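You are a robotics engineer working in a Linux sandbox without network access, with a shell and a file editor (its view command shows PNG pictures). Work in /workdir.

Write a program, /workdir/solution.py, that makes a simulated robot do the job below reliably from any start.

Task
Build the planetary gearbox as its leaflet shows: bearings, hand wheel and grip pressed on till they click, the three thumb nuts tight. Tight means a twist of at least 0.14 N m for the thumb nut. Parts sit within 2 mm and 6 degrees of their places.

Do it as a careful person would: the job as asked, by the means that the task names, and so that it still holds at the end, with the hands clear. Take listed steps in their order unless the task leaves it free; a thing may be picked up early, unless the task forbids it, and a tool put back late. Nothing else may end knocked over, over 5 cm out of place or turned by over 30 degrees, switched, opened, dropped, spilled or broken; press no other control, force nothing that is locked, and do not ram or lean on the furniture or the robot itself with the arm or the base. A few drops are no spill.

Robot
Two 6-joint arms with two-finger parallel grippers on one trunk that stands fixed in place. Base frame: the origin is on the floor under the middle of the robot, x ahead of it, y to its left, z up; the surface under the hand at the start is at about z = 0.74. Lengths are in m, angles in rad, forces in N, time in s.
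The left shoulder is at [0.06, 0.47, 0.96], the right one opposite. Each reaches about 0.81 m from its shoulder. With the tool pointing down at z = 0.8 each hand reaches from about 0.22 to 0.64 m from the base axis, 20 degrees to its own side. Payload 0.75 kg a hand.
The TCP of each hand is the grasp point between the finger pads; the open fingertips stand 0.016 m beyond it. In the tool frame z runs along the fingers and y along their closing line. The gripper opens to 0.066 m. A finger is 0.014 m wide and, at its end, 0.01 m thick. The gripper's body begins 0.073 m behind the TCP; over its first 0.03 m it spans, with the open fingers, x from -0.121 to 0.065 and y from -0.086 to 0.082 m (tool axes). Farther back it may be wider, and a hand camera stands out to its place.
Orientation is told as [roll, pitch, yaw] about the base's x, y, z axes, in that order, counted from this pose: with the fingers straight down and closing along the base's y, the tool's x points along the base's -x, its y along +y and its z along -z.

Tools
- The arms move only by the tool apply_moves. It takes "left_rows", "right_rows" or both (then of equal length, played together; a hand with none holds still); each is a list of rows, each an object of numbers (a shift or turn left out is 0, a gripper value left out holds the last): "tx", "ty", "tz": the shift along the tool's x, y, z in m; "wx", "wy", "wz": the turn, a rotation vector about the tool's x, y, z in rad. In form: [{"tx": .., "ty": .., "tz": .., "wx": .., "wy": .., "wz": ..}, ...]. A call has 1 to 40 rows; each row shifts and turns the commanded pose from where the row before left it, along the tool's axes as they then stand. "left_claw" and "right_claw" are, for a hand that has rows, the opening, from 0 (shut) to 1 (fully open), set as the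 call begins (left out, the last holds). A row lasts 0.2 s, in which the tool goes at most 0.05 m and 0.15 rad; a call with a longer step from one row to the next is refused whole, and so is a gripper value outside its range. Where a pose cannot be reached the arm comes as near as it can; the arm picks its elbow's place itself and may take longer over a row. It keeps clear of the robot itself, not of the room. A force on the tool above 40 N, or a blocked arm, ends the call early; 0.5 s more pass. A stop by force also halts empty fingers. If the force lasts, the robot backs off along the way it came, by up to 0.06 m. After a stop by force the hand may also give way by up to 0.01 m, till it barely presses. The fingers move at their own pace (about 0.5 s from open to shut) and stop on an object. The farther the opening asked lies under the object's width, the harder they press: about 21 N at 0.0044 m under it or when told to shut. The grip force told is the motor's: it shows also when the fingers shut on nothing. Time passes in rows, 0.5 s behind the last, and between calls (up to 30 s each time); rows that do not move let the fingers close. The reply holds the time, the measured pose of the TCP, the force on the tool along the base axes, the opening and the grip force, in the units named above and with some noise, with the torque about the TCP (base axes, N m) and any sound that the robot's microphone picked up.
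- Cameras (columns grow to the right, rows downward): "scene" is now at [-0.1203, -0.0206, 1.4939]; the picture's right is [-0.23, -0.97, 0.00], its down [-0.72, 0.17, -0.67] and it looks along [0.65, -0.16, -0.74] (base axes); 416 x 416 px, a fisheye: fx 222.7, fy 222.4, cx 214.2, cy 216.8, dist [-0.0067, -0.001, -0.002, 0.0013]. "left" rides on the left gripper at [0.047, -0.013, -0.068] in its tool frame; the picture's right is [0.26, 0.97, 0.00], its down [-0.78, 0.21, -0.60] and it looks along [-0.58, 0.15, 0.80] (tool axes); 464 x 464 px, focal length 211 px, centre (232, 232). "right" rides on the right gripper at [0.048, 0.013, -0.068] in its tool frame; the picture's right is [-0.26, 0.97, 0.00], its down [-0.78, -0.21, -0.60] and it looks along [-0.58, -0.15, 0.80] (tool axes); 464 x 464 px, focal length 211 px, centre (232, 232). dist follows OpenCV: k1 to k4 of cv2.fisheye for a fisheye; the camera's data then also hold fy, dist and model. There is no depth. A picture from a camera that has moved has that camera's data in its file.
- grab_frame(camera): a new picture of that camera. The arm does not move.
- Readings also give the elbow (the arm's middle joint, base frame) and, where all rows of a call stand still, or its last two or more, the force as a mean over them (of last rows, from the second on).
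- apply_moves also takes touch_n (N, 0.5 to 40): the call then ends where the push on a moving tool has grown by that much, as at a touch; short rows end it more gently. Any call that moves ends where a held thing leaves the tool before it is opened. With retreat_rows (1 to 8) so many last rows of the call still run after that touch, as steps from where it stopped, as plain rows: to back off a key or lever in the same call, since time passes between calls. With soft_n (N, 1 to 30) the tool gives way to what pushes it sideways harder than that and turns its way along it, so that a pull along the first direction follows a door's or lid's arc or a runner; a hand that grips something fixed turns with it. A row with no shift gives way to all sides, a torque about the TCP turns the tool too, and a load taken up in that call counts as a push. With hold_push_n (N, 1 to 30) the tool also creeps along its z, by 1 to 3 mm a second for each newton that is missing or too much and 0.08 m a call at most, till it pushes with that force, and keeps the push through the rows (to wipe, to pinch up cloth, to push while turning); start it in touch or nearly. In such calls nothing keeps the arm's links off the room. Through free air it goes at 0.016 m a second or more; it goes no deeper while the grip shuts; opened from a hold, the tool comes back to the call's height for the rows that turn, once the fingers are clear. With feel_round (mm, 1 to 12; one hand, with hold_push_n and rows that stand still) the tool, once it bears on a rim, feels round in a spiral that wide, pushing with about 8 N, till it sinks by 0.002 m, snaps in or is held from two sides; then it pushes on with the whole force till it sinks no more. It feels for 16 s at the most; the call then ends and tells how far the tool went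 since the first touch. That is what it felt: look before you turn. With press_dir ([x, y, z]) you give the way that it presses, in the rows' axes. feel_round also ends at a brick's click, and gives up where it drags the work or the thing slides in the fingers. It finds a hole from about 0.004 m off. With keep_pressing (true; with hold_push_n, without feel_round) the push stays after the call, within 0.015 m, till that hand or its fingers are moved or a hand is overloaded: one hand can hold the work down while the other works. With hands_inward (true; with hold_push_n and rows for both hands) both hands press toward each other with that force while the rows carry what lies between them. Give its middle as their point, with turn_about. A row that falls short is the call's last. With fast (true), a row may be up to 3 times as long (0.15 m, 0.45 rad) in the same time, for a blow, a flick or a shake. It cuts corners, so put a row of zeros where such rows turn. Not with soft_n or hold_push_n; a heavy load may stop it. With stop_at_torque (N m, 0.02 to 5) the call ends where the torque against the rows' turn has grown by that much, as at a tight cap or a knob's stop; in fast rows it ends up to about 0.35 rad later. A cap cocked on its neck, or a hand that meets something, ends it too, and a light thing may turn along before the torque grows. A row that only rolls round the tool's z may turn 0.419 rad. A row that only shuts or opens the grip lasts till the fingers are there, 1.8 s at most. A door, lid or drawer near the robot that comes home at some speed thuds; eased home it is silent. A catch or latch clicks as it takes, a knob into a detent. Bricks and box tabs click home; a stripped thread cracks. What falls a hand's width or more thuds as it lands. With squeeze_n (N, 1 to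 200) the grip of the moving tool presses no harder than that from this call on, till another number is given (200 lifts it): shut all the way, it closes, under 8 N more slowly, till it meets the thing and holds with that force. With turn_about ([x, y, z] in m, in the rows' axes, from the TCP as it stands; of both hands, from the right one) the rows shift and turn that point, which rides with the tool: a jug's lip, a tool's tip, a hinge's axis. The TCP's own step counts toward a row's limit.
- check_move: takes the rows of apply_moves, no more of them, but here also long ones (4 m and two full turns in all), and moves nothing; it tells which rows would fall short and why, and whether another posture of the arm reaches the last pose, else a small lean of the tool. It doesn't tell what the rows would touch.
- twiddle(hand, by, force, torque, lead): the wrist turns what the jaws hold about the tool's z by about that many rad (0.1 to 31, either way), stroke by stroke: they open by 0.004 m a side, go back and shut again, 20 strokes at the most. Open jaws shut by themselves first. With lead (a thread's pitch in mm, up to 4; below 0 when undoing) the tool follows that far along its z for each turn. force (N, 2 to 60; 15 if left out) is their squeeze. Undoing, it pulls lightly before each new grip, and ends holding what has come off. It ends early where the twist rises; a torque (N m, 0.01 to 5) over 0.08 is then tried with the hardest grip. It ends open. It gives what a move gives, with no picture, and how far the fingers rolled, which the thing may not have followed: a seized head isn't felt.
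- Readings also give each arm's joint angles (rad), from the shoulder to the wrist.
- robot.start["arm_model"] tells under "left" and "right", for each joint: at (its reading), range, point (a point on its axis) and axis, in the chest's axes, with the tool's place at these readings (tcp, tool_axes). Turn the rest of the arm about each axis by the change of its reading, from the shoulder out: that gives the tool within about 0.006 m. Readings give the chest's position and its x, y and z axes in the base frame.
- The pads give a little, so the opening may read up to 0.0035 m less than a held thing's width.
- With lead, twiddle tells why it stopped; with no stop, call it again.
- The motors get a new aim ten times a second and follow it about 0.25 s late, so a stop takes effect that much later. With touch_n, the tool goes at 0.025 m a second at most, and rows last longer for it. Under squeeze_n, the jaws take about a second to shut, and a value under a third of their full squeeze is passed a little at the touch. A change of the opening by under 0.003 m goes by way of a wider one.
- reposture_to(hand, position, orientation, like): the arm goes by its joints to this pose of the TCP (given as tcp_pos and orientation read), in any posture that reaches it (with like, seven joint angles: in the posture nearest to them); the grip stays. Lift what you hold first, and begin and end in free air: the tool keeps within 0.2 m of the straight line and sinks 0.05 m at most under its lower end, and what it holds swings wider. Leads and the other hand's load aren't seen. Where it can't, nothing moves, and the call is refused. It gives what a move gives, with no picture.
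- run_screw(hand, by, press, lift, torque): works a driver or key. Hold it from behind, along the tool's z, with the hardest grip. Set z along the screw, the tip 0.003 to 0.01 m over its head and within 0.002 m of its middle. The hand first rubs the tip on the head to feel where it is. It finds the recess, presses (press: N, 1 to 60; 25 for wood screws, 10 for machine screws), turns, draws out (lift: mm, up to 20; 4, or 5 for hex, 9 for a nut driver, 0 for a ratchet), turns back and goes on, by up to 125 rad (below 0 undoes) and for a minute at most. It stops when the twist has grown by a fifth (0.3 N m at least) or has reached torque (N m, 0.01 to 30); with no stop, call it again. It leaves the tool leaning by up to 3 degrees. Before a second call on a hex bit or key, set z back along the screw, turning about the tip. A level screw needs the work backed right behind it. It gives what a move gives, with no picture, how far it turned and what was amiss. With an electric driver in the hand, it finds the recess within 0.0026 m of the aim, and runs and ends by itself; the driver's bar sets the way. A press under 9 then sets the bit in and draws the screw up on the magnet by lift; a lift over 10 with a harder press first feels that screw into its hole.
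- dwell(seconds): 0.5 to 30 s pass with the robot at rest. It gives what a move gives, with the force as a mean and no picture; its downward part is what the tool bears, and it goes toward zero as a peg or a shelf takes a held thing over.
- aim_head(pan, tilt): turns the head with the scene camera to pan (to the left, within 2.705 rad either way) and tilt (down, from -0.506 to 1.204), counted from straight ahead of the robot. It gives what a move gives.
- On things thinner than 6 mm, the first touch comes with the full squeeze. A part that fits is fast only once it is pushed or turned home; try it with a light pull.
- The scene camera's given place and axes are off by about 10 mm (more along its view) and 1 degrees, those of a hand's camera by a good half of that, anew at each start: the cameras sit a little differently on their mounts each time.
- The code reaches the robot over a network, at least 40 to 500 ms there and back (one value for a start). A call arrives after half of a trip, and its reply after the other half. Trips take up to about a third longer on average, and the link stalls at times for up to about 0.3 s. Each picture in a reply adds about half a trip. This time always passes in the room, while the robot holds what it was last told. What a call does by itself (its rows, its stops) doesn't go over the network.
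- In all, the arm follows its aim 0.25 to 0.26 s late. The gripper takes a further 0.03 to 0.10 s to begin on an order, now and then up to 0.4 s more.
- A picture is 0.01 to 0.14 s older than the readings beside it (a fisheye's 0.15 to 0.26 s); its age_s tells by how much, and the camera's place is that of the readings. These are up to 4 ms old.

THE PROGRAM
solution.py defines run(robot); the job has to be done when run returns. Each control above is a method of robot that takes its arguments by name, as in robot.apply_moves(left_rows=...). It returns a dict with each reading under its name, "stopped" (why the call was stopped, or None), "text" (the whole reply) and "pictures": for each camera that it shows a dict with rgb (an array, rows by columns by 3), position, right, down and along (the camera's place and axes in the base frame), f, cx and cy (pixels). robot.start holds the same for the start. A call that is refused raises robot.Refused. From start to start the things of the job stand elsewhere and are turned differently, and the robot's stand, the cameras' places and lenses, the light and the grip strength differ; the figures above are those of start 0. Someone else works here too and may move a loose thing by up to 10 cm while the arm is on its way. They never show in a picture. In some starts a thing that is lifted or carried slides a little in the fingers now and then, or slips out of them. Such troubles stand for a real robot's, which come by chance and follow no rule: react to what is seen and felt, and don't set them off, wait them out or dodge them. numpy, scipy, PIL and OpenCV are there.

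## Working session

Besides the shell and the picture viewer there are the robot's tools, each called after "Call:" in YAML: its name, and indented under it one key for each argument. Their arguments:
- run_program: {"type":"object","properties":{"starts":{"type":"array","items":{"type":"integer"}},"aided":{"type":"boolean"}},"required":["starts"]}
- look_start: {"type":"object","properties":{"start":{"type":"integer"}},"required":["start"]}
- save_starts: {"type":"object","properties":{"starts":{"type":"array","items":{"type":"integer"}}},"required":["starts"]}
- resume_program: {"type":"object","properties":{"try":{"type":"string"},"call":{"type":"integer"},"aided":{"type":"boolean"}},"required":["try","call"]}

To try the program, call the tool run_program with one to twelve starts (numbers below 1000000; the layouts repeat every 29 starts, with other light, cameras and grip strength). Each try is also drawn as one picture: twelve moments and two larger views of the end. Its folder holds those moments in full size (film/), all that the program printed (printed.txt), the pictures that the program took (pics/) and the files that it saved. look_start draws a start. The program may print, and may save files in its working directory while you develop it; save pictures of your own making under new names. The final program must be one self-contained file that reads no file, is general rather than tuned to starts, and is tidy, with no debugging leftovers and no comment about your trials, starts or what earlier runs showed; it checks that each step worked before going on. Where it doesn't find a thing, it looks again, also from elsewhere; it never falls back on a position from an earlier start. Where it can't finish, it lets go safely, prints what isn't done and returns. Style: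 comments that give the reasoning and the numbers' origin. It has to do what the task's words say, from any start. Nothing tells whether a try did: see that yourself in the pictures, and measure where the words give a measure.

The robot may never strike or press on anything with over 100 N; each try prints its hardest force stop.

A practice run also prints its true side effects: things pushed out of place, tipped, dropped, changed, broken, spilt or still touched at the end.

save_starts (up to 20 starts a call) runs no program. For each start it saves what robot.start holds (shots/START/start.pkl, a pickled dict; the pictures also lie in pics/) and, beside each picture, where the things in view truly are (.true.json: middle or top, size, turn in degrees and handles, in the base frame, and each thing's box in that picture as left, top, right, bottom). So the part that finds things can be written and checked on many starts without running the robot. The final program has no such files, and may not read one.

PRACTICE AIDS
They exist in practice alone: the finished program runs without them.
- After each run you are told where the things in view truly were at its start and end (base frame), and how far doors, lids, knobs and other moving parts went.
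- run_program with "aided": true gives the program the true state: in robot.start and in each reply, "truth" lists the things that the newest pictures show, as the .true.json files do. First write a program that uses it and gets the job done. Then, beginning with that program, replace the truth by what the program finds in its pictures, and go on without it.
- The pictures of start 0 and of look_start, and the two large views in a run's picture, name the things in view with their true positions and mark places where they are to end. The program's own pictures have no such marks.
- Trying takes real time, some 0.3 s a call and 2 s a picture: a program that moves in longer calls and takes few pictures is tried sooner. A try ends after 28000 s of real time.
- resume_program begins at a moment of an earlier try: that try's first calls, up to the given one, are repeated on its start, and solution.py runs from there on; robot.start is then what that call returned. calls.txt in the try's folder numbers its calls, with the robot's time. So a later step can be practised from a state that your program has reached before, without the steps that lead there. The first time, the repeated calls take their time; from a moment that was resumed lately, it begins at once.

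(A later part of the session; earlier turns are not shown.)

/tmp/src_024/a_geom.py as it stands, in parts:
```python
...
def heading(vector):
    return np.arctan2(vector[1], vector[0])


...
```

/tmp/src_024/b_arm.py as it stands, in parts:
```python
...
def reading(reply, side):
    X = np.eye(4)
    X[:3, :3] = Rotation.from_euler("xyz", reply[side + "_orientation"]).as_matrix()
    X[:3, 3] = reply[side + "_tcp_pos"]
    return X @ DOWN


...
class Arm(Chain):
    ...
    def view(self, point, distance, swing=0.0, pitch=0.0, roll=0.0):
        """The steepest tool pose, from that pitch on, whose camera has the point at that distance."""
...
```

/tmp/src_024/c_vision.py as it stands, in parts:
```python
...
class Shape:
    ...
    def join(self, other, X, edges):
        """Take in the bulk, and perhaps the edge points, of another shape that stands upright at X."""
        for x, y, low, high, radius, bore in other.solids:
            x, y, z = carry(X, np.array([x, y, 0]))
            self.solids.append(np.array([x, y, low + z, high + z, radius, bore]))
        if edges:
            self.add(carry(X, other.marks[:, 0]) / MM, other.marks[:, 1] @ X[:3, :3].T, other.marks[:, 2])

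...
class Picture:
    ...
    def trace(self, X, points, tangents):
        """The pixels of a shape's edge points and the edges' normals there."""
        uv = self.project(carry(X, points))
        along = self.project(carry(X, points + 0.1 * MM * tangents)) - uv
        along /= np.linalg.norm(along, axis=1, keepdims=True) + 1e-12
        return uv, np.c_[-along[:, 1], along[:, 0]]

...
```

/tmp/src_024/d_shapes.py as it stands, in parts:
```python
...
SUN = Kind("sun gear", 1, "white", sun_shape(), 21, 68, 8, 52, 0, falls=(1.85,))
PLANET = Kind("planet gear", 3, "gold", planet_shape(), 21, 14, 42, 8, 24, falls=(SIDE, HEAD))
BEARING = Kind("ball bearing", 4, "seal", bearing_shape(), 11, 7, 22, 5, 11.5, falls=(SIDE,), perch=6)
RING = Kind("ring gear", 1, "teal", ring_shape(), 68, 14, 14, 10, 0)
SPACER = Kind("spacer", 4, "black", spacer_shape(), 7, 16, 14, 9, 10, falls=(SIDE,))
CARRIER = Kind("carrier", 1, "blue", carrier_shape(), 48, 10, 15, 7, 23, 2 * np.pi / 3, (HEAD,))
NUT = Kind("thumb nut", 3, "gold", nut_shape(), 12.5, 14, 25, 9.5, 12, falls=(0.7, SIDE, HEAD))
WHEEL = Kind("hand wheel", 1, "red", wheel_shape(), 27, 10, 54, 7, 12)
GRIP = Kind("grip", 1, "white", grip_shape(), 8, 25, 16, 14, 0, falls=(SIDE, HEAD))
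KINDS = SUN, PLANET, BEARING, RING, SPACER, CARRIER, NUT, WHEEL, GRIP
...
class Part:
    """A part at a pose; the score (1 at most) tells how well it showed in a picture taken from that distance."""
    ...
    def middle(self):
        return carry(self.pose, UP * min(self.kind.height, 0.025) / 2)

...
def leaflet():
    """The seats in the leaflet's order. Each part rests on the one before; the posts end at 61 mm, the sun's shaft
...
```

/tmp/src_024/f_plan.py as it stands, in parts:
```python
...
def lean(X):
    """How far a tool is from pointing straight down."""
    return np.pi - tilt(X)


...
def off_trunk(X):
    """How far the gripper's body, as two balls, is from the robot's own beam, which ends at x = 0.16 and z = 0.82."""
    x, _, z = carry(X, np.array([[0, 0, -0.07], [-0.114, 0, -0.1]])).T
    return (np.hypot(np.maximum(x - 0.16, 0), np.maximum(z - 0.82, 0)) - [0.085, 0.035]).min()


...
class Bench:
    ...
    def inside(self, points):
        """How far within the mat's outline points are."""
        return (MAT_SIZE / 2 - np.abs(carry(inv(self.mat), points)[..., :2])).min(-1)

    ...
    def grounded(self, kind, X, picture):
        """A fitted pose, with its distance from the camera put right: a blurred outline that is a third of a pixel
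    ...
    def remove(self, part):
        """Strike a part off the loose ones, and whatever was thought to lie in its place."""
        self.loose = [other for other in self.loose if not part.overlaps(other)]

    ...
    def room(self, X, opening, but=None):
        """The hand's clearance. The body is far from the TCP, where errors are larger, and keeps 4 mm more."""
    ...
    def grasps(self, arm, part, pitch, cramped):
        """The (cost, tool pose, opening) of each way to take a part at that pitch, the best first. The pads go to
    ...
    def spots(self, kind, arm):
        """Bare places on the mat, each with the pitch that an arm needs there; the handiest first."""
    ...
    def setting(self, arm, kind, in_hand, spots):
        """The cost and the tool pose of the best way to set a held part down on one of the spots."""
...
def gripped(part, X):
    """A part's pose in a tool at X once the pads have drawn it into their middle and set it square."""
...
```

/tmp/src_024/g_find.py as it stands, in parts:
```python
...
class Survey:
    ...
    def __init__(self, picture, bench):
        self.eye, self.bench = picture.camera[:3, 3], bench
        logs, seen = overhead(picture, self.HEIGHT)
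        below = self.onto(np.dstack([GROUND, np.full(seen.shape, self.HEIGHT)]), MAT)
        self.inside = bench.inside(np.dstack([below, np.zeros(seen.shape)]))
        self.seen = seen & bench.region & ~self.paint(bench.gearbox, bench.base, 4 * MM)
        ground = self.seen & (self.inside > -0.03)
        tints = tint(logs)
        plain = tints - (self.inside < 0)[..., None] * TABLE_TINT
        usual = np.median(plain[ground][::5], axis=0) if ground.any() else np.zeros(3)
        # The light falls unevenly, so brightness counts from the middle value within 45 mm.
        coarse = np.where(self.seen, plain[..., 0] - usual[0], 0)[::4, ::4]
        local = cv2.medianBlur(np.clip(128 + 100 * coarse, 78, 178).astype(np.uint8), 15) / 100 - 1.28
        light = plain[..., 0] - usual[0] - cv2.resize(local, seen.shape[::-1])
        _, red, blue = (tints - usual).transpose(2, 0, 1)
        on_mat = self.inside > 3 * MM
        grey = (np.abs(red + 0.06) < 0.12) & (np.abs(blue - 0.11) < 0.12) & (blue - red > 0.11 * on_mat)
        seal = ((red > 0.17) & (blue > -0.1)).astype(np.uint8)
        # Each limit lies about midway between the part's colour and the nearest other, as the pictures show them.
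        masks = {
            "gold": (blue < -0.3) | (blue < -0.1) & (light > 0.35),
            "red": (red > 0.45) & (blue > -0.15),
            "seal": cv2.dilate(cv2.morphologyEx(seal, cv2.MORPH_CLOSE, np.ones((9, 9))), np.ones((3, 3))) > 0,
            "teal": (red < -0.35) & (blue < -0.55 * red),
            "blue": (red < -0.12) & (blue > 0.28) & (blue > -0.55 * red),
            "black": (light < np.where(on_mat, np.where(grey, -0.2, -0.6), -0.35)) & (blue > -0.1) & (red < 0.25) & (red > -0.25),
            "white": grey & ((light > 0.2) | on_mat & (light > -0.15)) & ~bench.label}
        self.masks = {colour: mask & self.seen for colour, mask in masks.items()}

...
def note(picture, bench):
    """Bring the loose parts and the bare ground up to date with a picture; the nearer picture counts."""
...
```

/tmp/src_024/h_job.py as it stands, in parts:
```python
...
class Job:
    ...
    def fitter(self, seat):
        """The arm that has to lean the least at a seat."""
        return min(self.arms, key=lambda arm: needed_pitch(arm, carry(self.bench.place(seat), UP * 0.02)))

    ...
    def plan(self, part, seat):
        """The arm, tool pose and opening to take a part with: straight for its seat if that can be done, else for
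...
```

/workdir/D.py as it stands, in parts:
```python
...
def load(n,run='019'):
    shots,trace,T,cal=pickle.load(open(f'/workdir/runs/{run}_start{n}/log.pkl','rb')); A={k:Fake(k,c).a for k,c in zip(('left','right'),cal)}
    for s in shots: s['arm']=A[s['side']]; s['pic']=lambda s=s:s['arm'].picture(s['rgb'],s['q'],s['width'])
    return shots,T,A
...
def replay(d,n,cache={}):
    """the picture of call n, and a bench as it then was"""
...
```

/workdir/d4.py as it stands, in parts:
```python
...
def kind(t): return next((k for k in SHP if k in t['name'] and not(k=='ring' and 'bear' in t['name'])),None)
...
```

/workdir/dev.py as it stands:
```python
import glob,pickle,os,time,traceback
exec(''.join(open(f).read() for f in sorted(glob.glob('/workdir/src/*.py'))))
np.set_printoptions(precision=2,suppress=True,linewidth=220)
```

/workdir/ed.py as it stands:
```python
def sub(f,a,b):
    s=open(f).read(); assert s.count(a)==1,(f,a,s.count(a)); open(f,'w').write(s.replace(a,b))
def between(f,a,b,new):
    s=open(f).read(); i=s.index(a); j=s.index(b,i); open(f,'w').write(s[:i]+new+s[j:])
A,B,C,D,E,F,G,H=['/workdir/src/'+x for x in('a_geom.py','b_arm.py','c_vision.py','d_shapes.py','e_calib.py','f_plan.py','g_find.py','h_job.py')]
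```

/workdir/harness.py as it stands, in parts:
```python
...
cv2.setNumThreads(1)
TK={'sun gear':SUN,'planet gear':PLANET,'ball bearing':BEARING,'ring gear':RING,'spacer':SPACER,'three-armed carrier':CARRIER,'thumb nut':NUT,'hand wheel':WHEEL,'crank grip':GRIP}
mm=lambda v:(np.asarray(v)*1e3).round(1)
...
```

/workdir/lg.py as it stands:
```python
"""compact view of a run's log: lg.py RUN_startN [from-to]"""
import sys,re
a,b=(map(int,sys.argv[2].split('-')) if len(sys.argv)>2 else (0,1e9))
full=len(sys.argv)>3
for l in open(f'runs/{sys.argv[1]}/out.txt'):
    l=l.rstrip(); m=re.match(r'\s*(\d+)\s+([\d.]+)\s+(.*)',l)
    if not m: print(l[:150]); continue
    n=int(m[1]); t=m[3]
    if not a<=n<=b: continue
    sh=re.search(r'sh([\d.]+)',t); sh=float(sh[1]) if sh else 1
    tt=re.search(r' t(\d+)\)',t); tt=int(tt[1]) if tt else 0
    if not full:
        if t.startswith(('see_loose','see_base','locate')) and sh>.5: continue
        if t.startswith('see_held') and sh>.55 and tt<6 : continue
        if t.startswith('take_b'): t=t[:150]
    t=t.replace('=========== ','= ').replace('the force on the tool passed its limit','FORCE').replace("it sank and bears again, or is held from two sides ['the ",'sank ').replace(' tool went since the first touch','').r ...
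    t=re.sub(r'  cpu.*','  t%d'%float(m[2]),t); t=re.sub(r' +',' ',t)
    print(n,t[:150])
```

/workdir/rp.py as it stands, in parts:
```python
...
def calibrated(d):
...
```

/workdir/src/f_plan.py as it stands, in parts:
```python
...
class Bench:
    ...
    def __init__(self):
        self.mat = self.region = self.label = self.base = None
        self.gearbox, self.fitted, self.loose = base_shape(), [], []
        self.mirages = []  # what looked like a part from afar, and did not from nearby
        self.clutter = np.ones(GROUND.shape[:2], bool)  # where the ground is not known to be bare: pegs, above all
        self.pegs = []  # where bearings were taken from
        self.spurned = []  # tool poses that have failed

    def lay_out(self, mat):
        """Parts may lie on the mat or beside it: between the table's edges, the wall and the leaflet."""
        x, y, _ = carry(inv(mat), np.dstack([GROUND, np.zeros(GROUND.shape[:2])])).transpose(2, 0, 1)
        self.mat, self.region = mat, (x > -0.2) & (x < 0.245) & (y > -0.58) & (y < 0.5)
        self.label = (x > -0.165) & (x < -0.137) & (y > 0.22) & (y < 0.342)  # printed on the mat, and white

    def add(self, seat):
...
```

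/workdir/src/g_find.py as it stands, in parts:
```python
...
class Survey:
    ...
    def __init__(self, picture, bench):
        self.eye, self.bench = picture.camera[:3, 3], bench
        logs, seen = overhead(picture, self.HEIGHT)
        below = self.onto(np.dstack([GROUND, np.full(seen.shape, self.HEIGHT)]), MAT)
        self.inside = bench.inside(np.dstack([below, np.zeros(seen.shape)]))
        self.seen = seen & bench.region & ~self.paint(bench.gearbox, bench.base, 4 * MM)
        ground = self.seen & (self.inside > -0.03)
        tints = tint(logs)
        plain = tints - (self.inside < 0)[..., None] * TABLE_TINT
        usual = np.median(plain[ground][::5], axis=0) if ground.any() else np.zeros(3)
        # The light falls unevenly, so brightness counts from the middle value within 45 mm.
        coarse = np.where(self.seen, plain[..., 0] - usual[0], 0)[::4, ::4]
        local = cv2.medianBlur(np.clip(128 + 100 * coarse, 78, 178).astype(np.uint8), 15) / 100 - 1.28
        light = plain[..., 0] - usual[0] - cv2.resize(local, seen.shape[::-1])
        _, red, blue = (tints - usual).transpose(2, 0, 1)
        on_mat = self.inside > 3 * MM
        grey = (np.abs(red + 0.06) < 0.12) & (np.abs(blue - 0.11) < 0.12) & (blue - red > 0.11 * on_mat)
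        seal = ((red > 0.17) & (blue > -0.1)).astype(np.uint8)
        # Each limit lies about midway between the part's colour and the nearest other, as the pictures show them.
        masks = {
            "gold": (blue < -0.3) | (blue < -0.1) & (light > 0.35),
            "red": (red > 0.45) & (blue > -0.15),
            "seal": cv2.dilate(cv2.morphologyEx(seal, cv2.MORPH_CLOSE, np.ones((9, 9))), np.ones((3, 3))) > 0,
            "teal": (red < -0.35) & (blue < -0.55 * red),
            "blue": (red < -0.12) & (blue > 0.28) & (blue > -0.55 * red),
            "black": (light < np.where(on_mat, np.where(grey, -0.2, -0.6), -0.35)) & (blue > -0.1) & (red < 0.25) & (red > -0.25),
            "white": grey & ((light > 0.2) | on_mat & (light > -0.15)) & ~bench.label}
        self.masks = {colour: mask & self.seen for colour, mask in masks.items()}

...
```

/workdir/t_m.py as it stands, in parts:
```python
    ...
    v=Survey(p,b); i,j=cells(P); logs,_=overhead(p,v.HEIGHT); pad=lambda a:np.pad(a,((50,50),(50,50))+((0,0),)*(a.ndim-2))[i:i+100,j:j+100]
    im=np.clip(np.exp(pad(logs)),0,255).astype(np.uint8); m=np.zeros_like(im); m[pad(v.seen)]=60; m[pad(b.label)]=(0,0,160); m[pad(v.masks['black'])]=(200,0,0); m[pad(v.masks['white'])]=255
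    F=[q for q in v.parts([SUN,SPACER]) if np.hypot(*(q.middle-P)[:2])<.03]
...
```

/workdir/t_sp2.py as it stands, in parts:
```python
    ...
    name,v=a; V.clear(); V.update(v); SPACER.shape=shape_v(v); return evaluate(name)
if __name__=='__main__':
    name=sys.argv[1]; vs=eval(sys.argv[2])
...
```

View /workdir/v/a.png

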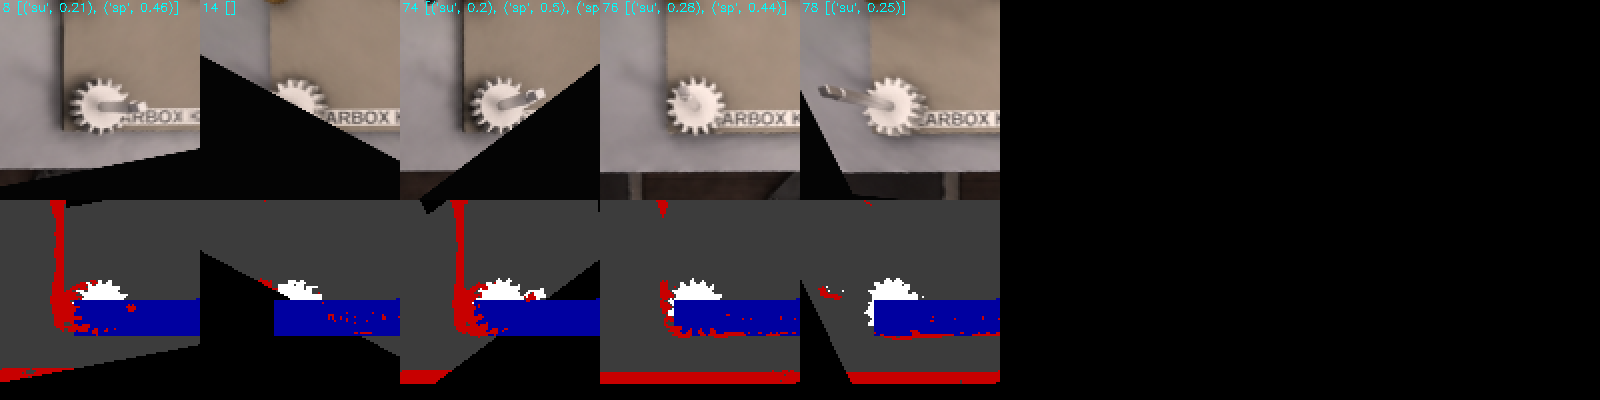

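```bash
cd /workdir; cat > /tmp/e.py <<'E'
from ed import *
sub(F,'''        self.label = (x > -0.165) & (x < -0.137) & (y > 0.22) & (y < 0.342)  # printed on the mat, and white
''','')
sub(F,"self.region = self.label = self.base","self.region = self.base")
sub(G," & ~bench.label}","}")
E
PYTHONPATH=. python3 /tmp/e.py; sed -i 's/m\[pad(b.label)\]=(0,0,160); //' t_m.py
cat > t_ly.py <<'E'
from rp import *
import sys
d=sys.argv[1]; job,R,picture,order,later=calibrated(d)
for n in map(int,sys.argv[2:]):
    p,b,C,f,T=replay(d,n); job.bench=b; job.arm=[a for a in job.arms if a.side==C['side']][0]
    b.clutter[:]=False; kind={k.name:k for k in KINDS}[f[0][3]]
    part=Part(kind,b.grounded(kind,f[0][4],p)); print(n,part.middle.round(3),round(np.degrees(heading(part.pose[:,2]))),'inside',b.inside(part.middle).round(3))
    b.remove(part); b.loose.append(part); seat=[s for s in leaflet() if s.kind is kind][-1]; spots=b.spots(kind,job.fitter(seat))
    for cr in (False,True):
      for pitch in (-.5,0,.3,.6,.7,.85):
        for arm in job.arms:
            g=b.grasps(arm,part,pitch,cr)
            if g: print(' ',cr,pitch,arm.side,[(round(c,2),round(np.degrees(heading(-X[:,0]))),round(off_trunk(X)*1e3),round(b.room(X,o,part)*1e3),round(b.setting(arm,kind,gripped(part,X),spots)[0],2)) for c,X,o in g[:3]])
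    r=job.plan(part,seat); print(r[0].side,lean(r[1]))
E
python3 t_ly.py 024_start33 1228 | sed 's/np.float64//g; s/[()]//g'; python3 lg.py 024_start32 1250-1420 1 | grep -v '^[a-zS]' | cut -c1-150 | head -24
```

```text
1228 [0.32 0.04 0.75] 0 inside -0.014
  False -0.5 left [4.1, 180, -29, 15, 1.7, 4.22, -170, -27, 19, 1.7, 4.24, 170, -27, 11, 1.7]
  False -0.5 right [4.09, 180, -29, 15, 1.9, 4.21, 170, -27, 11, 1.9, 4.24, -170, -27, 19, 1.9]
  False 0 left [0.11, 180, 23, 11, 2.68, 0.44, -170, 24, 11, 2.68, 0.45, 0, 79, -1, 2.68]
  False 0 right [0.16, 180, 23, 11, 2.91, 0.5, 170, 24, 7, 2.91, 0.52, -170, 24, 11, 2.91]
  False 0.3 left [0.52, 0, 56, 12, 3.04, 0.86, -10, 56, 8, 3.04, 0.87, 10, 56, 16, 3.04]
  False 0.3 right [0.51, 0, 56, 12, 3.26, 0.85, 10, 56, 16, 3.26, 0.87, -10, 56, 8, 3.26]
  False 0.6 left [0.48, 0, 34, 11, 3.38, 0.95, 10, 34, 15, 3.38, 0.97, -10, 34, 8, 3.38]
  False 0.6 right [0.46, 0, 34, 11, 3.61, 0.93, -10, 34, 8, 3.61, 0.93, 10, 34, 15, 3.61]
  False 0.7 left [0.56, 0, 27, 12, 1.61, 0.94, 10, 28, 16, 1.61, 0.96, -10, 28, 8, 1.61]
  False 0.7 right [0.53, 0, 27, 12, 1.81, 0.91, -10, 28, 8, 1.81, 0.92, 10, 28, 16, 1.81]
  False 0.85 left [0.66, 0, 18, 12, 1.16, 0.99, 10, 19, 14, 1.16, 1.03, -10, 19, 8, 1.16]
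  False 0.85 right [0.63, 0, 18, 12, 1.36, 0.97, -10, 19, 8, 1.36, 0.99, 10, 19, 14, 1.36]
  True -0.5 left [3.42, -150, -8, 20, 1.7, 3.47, 150, -8, 6, 1.7, 3.67, -150, -11, 20, 1.7]
  True -0.5 right [3.47, -150, -8, 20, 1.9, 3.72, -150, -11, 20, 1.9, 3.96, -160, -20, 20, 1.9]
  True 0 left [0.11, 180, 23, 11, 2.68, 0.31, 180, 20, 11, 2.68, 0.31, 180, 26, 9, 2.68]
  True 0 right [0.16, 180, 23, 11, 2.91, 0.36, 180, 20, 11, 2.91, 0.37, 180, 26, 9, 2.91]
  True 0.3 left [0.26, 0, 56, 13, 3.04, 0.46, 0, 52, 16, 3.04, 0.72, 0, 60, 9, 3.04]
  True 0.3 right [0.25, 0, 56, 13, 3.26, 0.45, 0, 52, 16, 3.26, 0.71, 0, 60, 9, 3.25]
  True 0.6 left [0.48, 0, 34, 12, 3.38, 0.68, 0, 37, 9, 3.38, 0.68, 0, 30, 15, 3.38]
  True 0.6 right [0.46, 0, 34, 12, 3.61, 0.66, 0, 37, 9, 3.61, 0.66, 0, 30, 15, 3.61]
  True 0.7 left [0.56, 0, 27, 12, 1.61, 0.76, 0, 30, 9, 1.61, 0.76, 0, 24, 15, 1.61]
  True 0.7 right [0.53, 0, 27, 12, 1.81, 0.73, 0, 30, 9, 1.81, 0.73, 0, 24, 15, 1.81]
  True 0.85 left [0.66, 0, 18, 13, 1.16, 0.86, 0, 15, 14, 1.16, 0.86, 0, 21, 10, 1.16]
  True 0.85 right [0.63, 0, 18, 13, 1.36, 0.83, 0, 21, 10, 1.36, 0.83, 0, 15, 14, 1.36]
left 0.8500000000000001
1252 see_loose [682.2 74. 747.3] t87 sh0.44
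1255 see_loose [690.6 67.3 747.4] t88 sh0.38
1256 ! ['left hand out of reach, approached as far as the arm can: row 1 (row 1: joint 2 at its end (1 is at the shoulder); short by 0.023 m and 0.052
1257 ! ['left hand out of reach, approached as far as the arm can: row 1 (row 1: joint 2 at its end (1 is at the shoulder); short by 0.011 m and 0.035
1258 ! ['left hand out of reach, approached as far as the arm can: row 1 (row 1: joint 2 at its end (1 is at the shoulder); short by 0.005 m and 0.0 r
1259 ! ['left hand out of reach, approached as far as the arm can: row 2 (row 2: joint 2 at its end (1 is at the shoulder); short by 0.007 m and 0.0 r
1259 recover
1266 locate [707.9 65.3 737.2] t0 sh0.42 sc1.00 T(-)
1266 recover
1273 locate [241.3 -24.5 747.1] t90 sh0.21 sc0.46 T(-)
1280 locate [ 242.3 -510.7 747. ] t90 sh0.24 sc0.52 T(-)
1284 locate [ 243. -380.5 745.5] t90 sh0.38 sc0.48 T(-)
1295 search
1359 locate [254.5 321.1 746.7] t90 sh0.12 sc0.49 T(-)
1363 locate [253.7 195.7 746.8] t90 sh0.12 sc0.49 T(-)
1366 ! ["left hand out of reach, approached as far as the arm can: row 2 (row 2: the arm would meet the robot's body; short by 0.004 m and 0.0 rad)"]
1367 locate [243.2 495. 747.5] t90 sh0.36 sc0.46 T(-)
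1371 locate [661.9 498.1 747. ] t90 sh0.00 sc0.57 T(-)
1379 locate [248.8 428.1 746.5] t90 sh0.37 sc0.37 T(-)
1379 search
```

```bash
cd /workdir; cat > t_tr.py <<'E'
from D import *
import re
bad=[];good=[]
for path in sorted(glob.glob('runs/02[124]_start*/out.txt')):
    d=path.split('/')[1]; tr=pickle.load(open(f'runs/{d}/fits.pkl','rb'))[1]
    B={int(l.split()[0]) for l in open(path) if "robot's body" in l}; last=(9,)
    for n,(name,k,r) in enumerate(tr,1):
        if name!='apply_moves': continue
        for side in('left','right'):
            X=reading(r,side); f=off_trunk(X)*1e3
            if n in B and f<60: bad.append((d[1:3]+'_'+d[9:],n,round(f),round(lean(X),2),X[:3,3].round(3).tolist()))
            elif f<22 and not any(abs(n-b)<4 for b in B) and abs(n-last[0])>12: good.append((round(f),round(lean(X),1))); last=(n,)
for b in bad: print(*b)
print(sorted(good)[:60])
E
python3 t_tr.py | sed 's/np.float64//g'; python3 lg.py 024_start32 1225-1250 1 | grep -v '^[a-zS]' | cut -c1-150
```

```text
22_12 216 -8 0.24 [0.269, -0.138, 0.776]
22_12 217 -8 0.24 [0.269, -0.138, 0.775]
22_15 920 -4 0.61 [0.267, 0.244, 0.808]
22_15 921 -4 0.61 [0.267, 0.244, 0.808]
22_15 923 -2 0.61 [0.27, 0.243, 0.808]
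22_15 924 -2 0.62 [0.269, 0.244, 0.809]
22_15 926 -2 0.62 [0.269, 0.244, 0.808]
22_15 927 -1 0.62 [0.27, 0.246, 0.809]
22_15 929 -2 0.62 [0.27, 0.246, 0.808]
22_15 930 -2 0.62 [0.27, 0.247, 0.808]
22_15 940 -8 0.5 [0.269, 0.252, 0.814]
22_15 942 -11 0.5 [0.268, 0.247, 0.811]
22_15 943 -11 0.5 [0.268, 0.247, 0.811]
22_15 945 -12 0.5 [0.268, 0.247, 0.811]
22_15 946 -12 0.5 [0.268, 0.247, 0.811]
22_15 948 -13 0.51 [0.268, 0.247, 0.81]
22_15 949 -13 0.51 [0.268, 0.246, 0.81]
22_15 951 -13 0.51 [0.269, 0.246, 0.81]
22_15 952 -13 0.51 [0.269, 0.246, 0.81]
22_15 953 -13 0.51 [0.269, 0.246, 0.81]
22_15 954 -13 0.51 [0.269, 0.246, 0.81]
22_15 964 -1 0.61 [0.269, 0.25, 0.811]
22_15 966 -2 0.61 [0.269, 0.246, 0.809]
22_15 967 -3 0.61 [0.269, 0.247, 0.808]
22_15 969 -3 0.61 [0.269, 0.247, 0.808]
22_15 970 -2 0.62 [0.268, 0.245, 0.81]
22_15 972 -1 0.61 [0.27, 0.246, 0.809]
22_15 973 -1 0.62 [0.27, 0.246, 0.81]
22_15 975 -2 0.62 [0.27, 0.247, 0.809]
22_15 976 -2 0.61 [0.27, 0.247, 0.809]
22_15 988 -10 0.41 [0.268, 0.249, 0.798]
22_15 989 -10 0.42 [0.273, 0.247, 0.8]
22_15 991 -10 0.42 [0.273, 0.247, 0.799]
22_15 992 -11 0.42 [0.272, 0.248, 0.799]
22_15 1004 2 0.62 [0.272, 0.249, 0.808]
22_15 1005 2 0.62 [0.272, 0.249, 0.807]
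22_15 1007 4 0.62 [0.274, 0.249, 0.808]
22_15 1008 3 0.62 [0.274, 0.249, 0.807]
22_15 1010 2 0.62 [0.272, 0.248, 0.808]
22_15 1011 2 0.63 [0.273, 0.247, 0.808]
22_15 1013 2 0.62 [0.272, 0.247, 0.808]
22_15 1014 2 0.62 [0.272, 0.247, 0.808]
22_15 1024 -8 0.5 [0.271, 0.253, 0.813]
22_15 1026 -11 0.5 [0.271, 0.248, 0.81]
22_15 1027 -11 0.5 [0.271, 0.248, 0.81]
22_15 1029 -11 0.5 [0.27, 0.249, 0.81]
22_15 1030 -11 0.5 [0.27, 0.249, 0.81]
22_15 1032 -11 0.5 [0.27, 0.249, 0.81]
22_15 1033 -12 0.49 [0.27, 0.249, 0.809]
22_15 1035 -12 0.49 [0.27, 0.249, 0.809]
22_15 1036 -12 0.49 [0.27, 0.249, 0.809]
22_15 1037 -12 0.49 [0.27, 0.25, 0.809]
22_15 1038 -12 0.49 [0.27, 0.25, 0.809]
22_15 1050 2 0.61 [0.272, 0.249, 0.808]
22_15 1051 1 0.61 [0.272, 0.25, 0.806]
22_15 1053 1 0.61 [0.272, 0.249, 0.806]
22_15 1054 3 0.62 [0.274, 0.245, 0.808]
22_15 1056 3 0.62 [0.273, 0.245, 0.808]
22_15 1057 3 0.62 [0.274, 0.246, 0.808]
22_15 1059 2 0.62 [0.273, 0.247, 0.807]
22_15 1060 2 0.62 [0.272, 0.247, 0.807]
22_17 432 4 0.82 [0.3, 0.068, 0.769]
22_17 433 4 0.82 [0.3, 0.068, 0.769]
22_45 1349 -10 0.37 [0.293, 0.115, 0.791]
22_45 1350 -10 0.37 [0.293, 0.115, 0.791]
22_47 153 1 0.48 [0.318, -0.137, 0.788]
22_47 154 1 0.48 [0.318, -0.136, 0.788]
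24_32 1366 40 0.4 [0.218, 0.493, 0.877]
24_32 1442 35 0.4 [0.22, 0.494, 0.87]
24_33 1239 7 0.9 [0.306, 0.022, 0.779]
24_33 1240 7 0.9 [0.307, 0.022, 0.779]
24_33 1255 9 0.85 [0.306, 0.021, 0.77]
24_33 1256 9 0.85 [0.306, 0.021, 0.77]
24_38 1073 33 0.35 [0.219, 0.494, 0.866]
[(4, (0.0)), (6, (0.1)), (8, (0.8)), (9, (0.5)), (11, (0.8)), (13, (0.4)), (13, (0.9)), (14, (0.2)), (16, (0.3)), (18, (0.0)), (18, (0.3)), (19, (0.1)), (19, (0.2)), (20, (0.0)), (20, (0.1)), (20, (0.1)), (20, (0.2)), (20, (0.2)), (20, (0.2)), (20, (0.2)), (20, (0.3)), (21, (0.1)), (21, (0.3)), (22, (0.1)), (22, (0.1)), (22, (0.3))]
1242 locate [663.7 80.4 746.9] t90 sh0.45 sc0.55 T(-)
1242 plan left lean0.85 z11.0
1246 see_loose [664.4 71.7 747.3] t90 sh0.44
1249 see_loose [671.5 65.3 747.1] t83 sh0.43
```

```bash
cd /workdir; python3 lg.py 024_start32 1040-1600 1 | grep -v '^[a-zS]' | grep "locate\|search\|build" | grep -v "T(-)" | cut -c1-120 | head -20; python3 t_m.py 024_start32 0.263 -0.292 1500 1000
```

```text
1078 build = spacer t1751
1105 search
1178 search
1295 search
1379 search
1454 locate [ 250.5 -296.9 746.1] t90 sh0.58 sc0.49 T(263,-292 f-9 y93 t90)
1480 locate [319.1 157.4 747.8] t0 sh0.94 sc0.80 T(322,160 f0 y-165 t180)
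1507 build = hand wheel t2373
1511 locate [419.1 192.5 748.7] t0 sh0.87 sc0.95 T(421,196 f0 y115 t0)
1541 build = grip t2423
1564 locate [599.9 -90.5 747.1] t90 sh0.68 sc0.49 T(588,-100 f-0 y-173 t0)
1568 search
mat [0.44 0.  ] -0.00799999999999984 local [-0.17 -0.3   0.  ]
```

View /workdir/v/a.png

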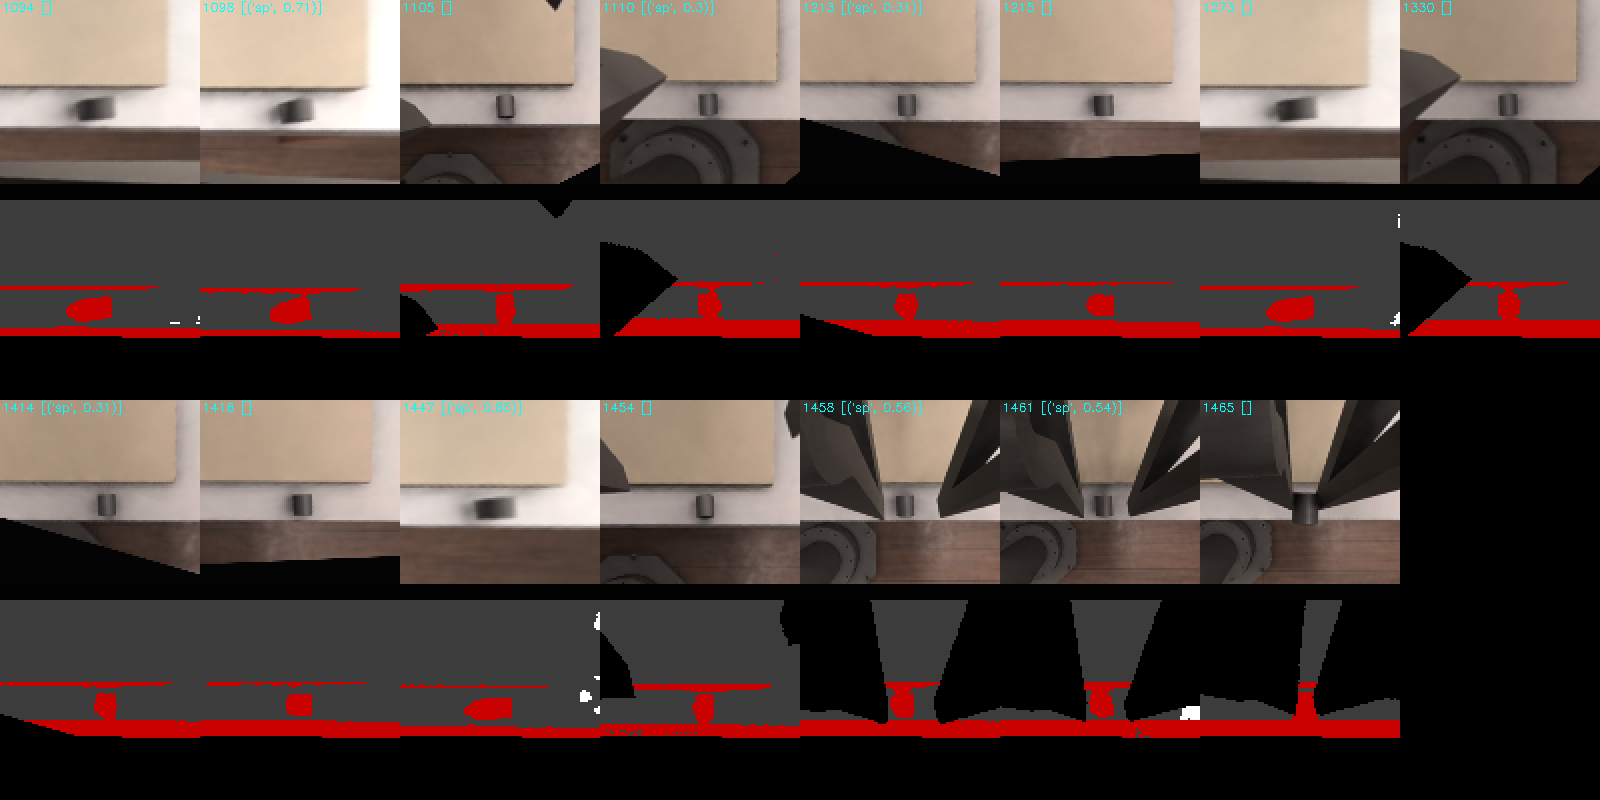

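```bash
cd /workdir; cat > t_su.py <<'E'
"""first survey of logged runs against the truth: t_su.py 022 024"""
from rp import *
import sys
from multiprocessing import Pool
TK={'sun gear':SUN,'planet gear':PLANET,'ball bearing':BEARING,'ring gear':RING,'spacer':SPACER,'three-armed carrier':CARRIER,'thumb nut':NUT,'hand wheel':WHEEL,'crank grip':GRIP}
def one(d):
    cv2.setNumThreads(1)
    job,R,picture,order,later=calibrated(d); b=job.bench; T=[]
    for name,k,r in R.trace[:69]:
        for t in r.get('truth') or []:
            if t['name'] in TK and not any(u['name']==t['name'] and np.linalg.norm(np.subtract(u['centre'],t['centre']))<.005 for u in T): T.append(t)
    for n in order: note(picture(n),b)
    low=[];used=set()
    for t in T:
        c=[p for p in b.loose if p.kind.name==TK[t['name']].name and np.hypot(*(p.middle[:2]-t['centre'][:2]))<.025]; used|={id(p) for p in c}
        s=max([p.score for p in c],default=0)
        if s<.7: low.append('%s(%d,%d)t%d:%d'%(t['name'].split()[-1][:4]if 'gear' not in t['name'] else t['name'][:3],t['centre'][0]*100,t['centre'][1]*100,t['tilt'],s*100))
    false=['%s(%d,%d):%d'%(p.kind.name[:4],*p.middle[:2]*100,p.score*100) for p in b.loose if id(p) not in used and p.score>(.35 if p.kind is SPACER else .6) and p.kind is not BEARING]
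    return d[1:3]+'_'+d[9:]+' '+' '.join(low)+' | '+' '.join(false)
if __name__=='__main__':
    ds=[p.split('/')[1] for r in sys.argv[1:] for p in sorted(glob.glob(f'runs/{r}_start*/out.txt'))]
    with Pool(2) as P:
        for l in P.imap(one,ds): print(l[:190])
E
cat > /tmp/e.py <<'E'
from ed import *
sub(G,'''        self.masks = {colour''','''        for axis in bench.mat[:2, :2].T:  # the mat's side, its shadow and the floor beyond the table are long, dark bands
            line = cv2.line(np.zeros((41, 41), np.uint8), *(tuple(np.round(20 + end * axis[::-1]).astype(int).tolist())
                                                            for end in (-20, 20)), 1)
            wide = cv2.dilate((masks["black"] & seen).view(np.uint8), np.ones((3, 3)))
            masks["black"] &= cv2.morphologyEx(wide, cv2.MORPH_OPEN, line) == 0
        self.masks = {colour''')
E
PYTHONPATH=. python3 /tmp/e.py; export OMP_NUM_THREADS=1 OPENBLAS_NUM_THREADS=1; time python3 t_su.py 022 024
```

```text
22_10 sun(32,36)t23:0 spac(26,-10)t0:46 grip(29,1)t0:61 | grip(33,34):66 grip(29,23):62 spac(66,17):61 spac(27,31):58 spac(31,37):57
22_12 sun(26,18)t19:60 grip(52,-2)t0:69 | spac(26,-50):69 grip(29,38):60 spac(27,21):57
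22_15 sun(28,53)t0:62 bear(41,2)t0:0 bear(41,-3)t0:0 grip(62,31)t0:51 | spac(43,-36):70 spac(24,25):60 spac(24,23):55
22_17  | grip(33,36):74 spac(29,-51):56 spac(29,-47):39
22_3 sun(26,12)t20:52 | grip(27,10):70 spac(27,14):62 grip(29,23):61 grip(29,33):60 spac(65,14):41 spac(24,7):38
22_31 sun(28,27)t17:41 spac(26,0)t0:0 grip(26,10)t0:0 | grip(31,45):62 spac(68,34):50 spac(26,11):49 spac(29,29):48
22_36 sun(41,29)t0:65 spac(31,-24)t0:64 | grip(26,-42):64 grip(29,34):61 grip(42,-30):61 spac(24,4):46 spac(67,10):40 spac(58,35):36
22_37 sun(33,12)t0:69 grip(54,-22)t0:57 | spac(67,10):56 spac(28,22):55 spac(70,-22):49
22_40 sun(27,43)t21:43 spac(56,-3)t0:67 | grip(38,-28):63 spac(29,46):55 spac(29,36):44 spac(47,49):39
22_42 sun(40,24)t0:67 spac(58,4)t0:65 | spac(60,16):47
22_45 sun(26,24)t20:53 grip(61,-11)t0:54 | spac(28,26):46 spac(24,-8):40 spac(24,-1):37
22_47  | grip(52,-22):75 spac(65,12):68 grip(31,-43):61 spac(29,6):48 spac(29,23):43
24_30 sun(31,27)t0:52 pla(28,-16)t0:68 | spac(28,36):69 grip(29,31):61 grip(29,23):60 spac(24,-10):50 spac(24,-12):37
24_32 sun(26,12)t20:42 whee(42,19)t0:40 grip(58,-10)t0:61 | grip(28,11):69 grip(29,23):65 spac(65,14):54 spac(24,24):54 spac(23,-7):35
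24_33 sun(44,20)t0:65 spac(31,3)t90:0 | spac(30,-1):68 spac(50,-51):41 spac(33,-28):39
24_34 sun(29,33)t0:54 nut(39,24)t0:53 | grip(28,24):61 spac(60,12):46 spac(24,-8):43
24_35 spac(56,8)t0:68 bear(41,-28)t0:0 | grip(29,23):64 spac(34,35):45 spac(29,35):41
24_38 grip(31,-23)t0:58 | spac(68,-22):62 spac(25,-4):36
24_39 sun(32,36)t23:35 grip(29,1)t0:61 | grip(33,34):66 spac(27,31):61 spac(66,17):57 spac(29,35):56
24_43  | grip(33,47):61 spac(31,41):58 spac(29,10):45 spac(28,64):42
24_44 sun(28,53)t0:62 bear(41,8)t0:57 grip(62,31)t0:63 | spac(25,23):65 spac(44,-36):63 spac(27,38):60
24_46 spac(31,8)t90:37 | grip(33,36):74 spac(31,-18):50 spac(32,29):39
24_48 sun(33,27)t0:69 spac(33,-19)t0:45 | spac(49,-50):57 spac(30,-51):51
24_66 pla(45,-36)t15:64 grip(54,-22)t0:64 | grip(29,32):63 grip(30,23):60 spac(28,22):54 spac(67,11):49 spac(69,3):48
real	5m5.833s
user	9m35.442s
sys	0m20.459s
```

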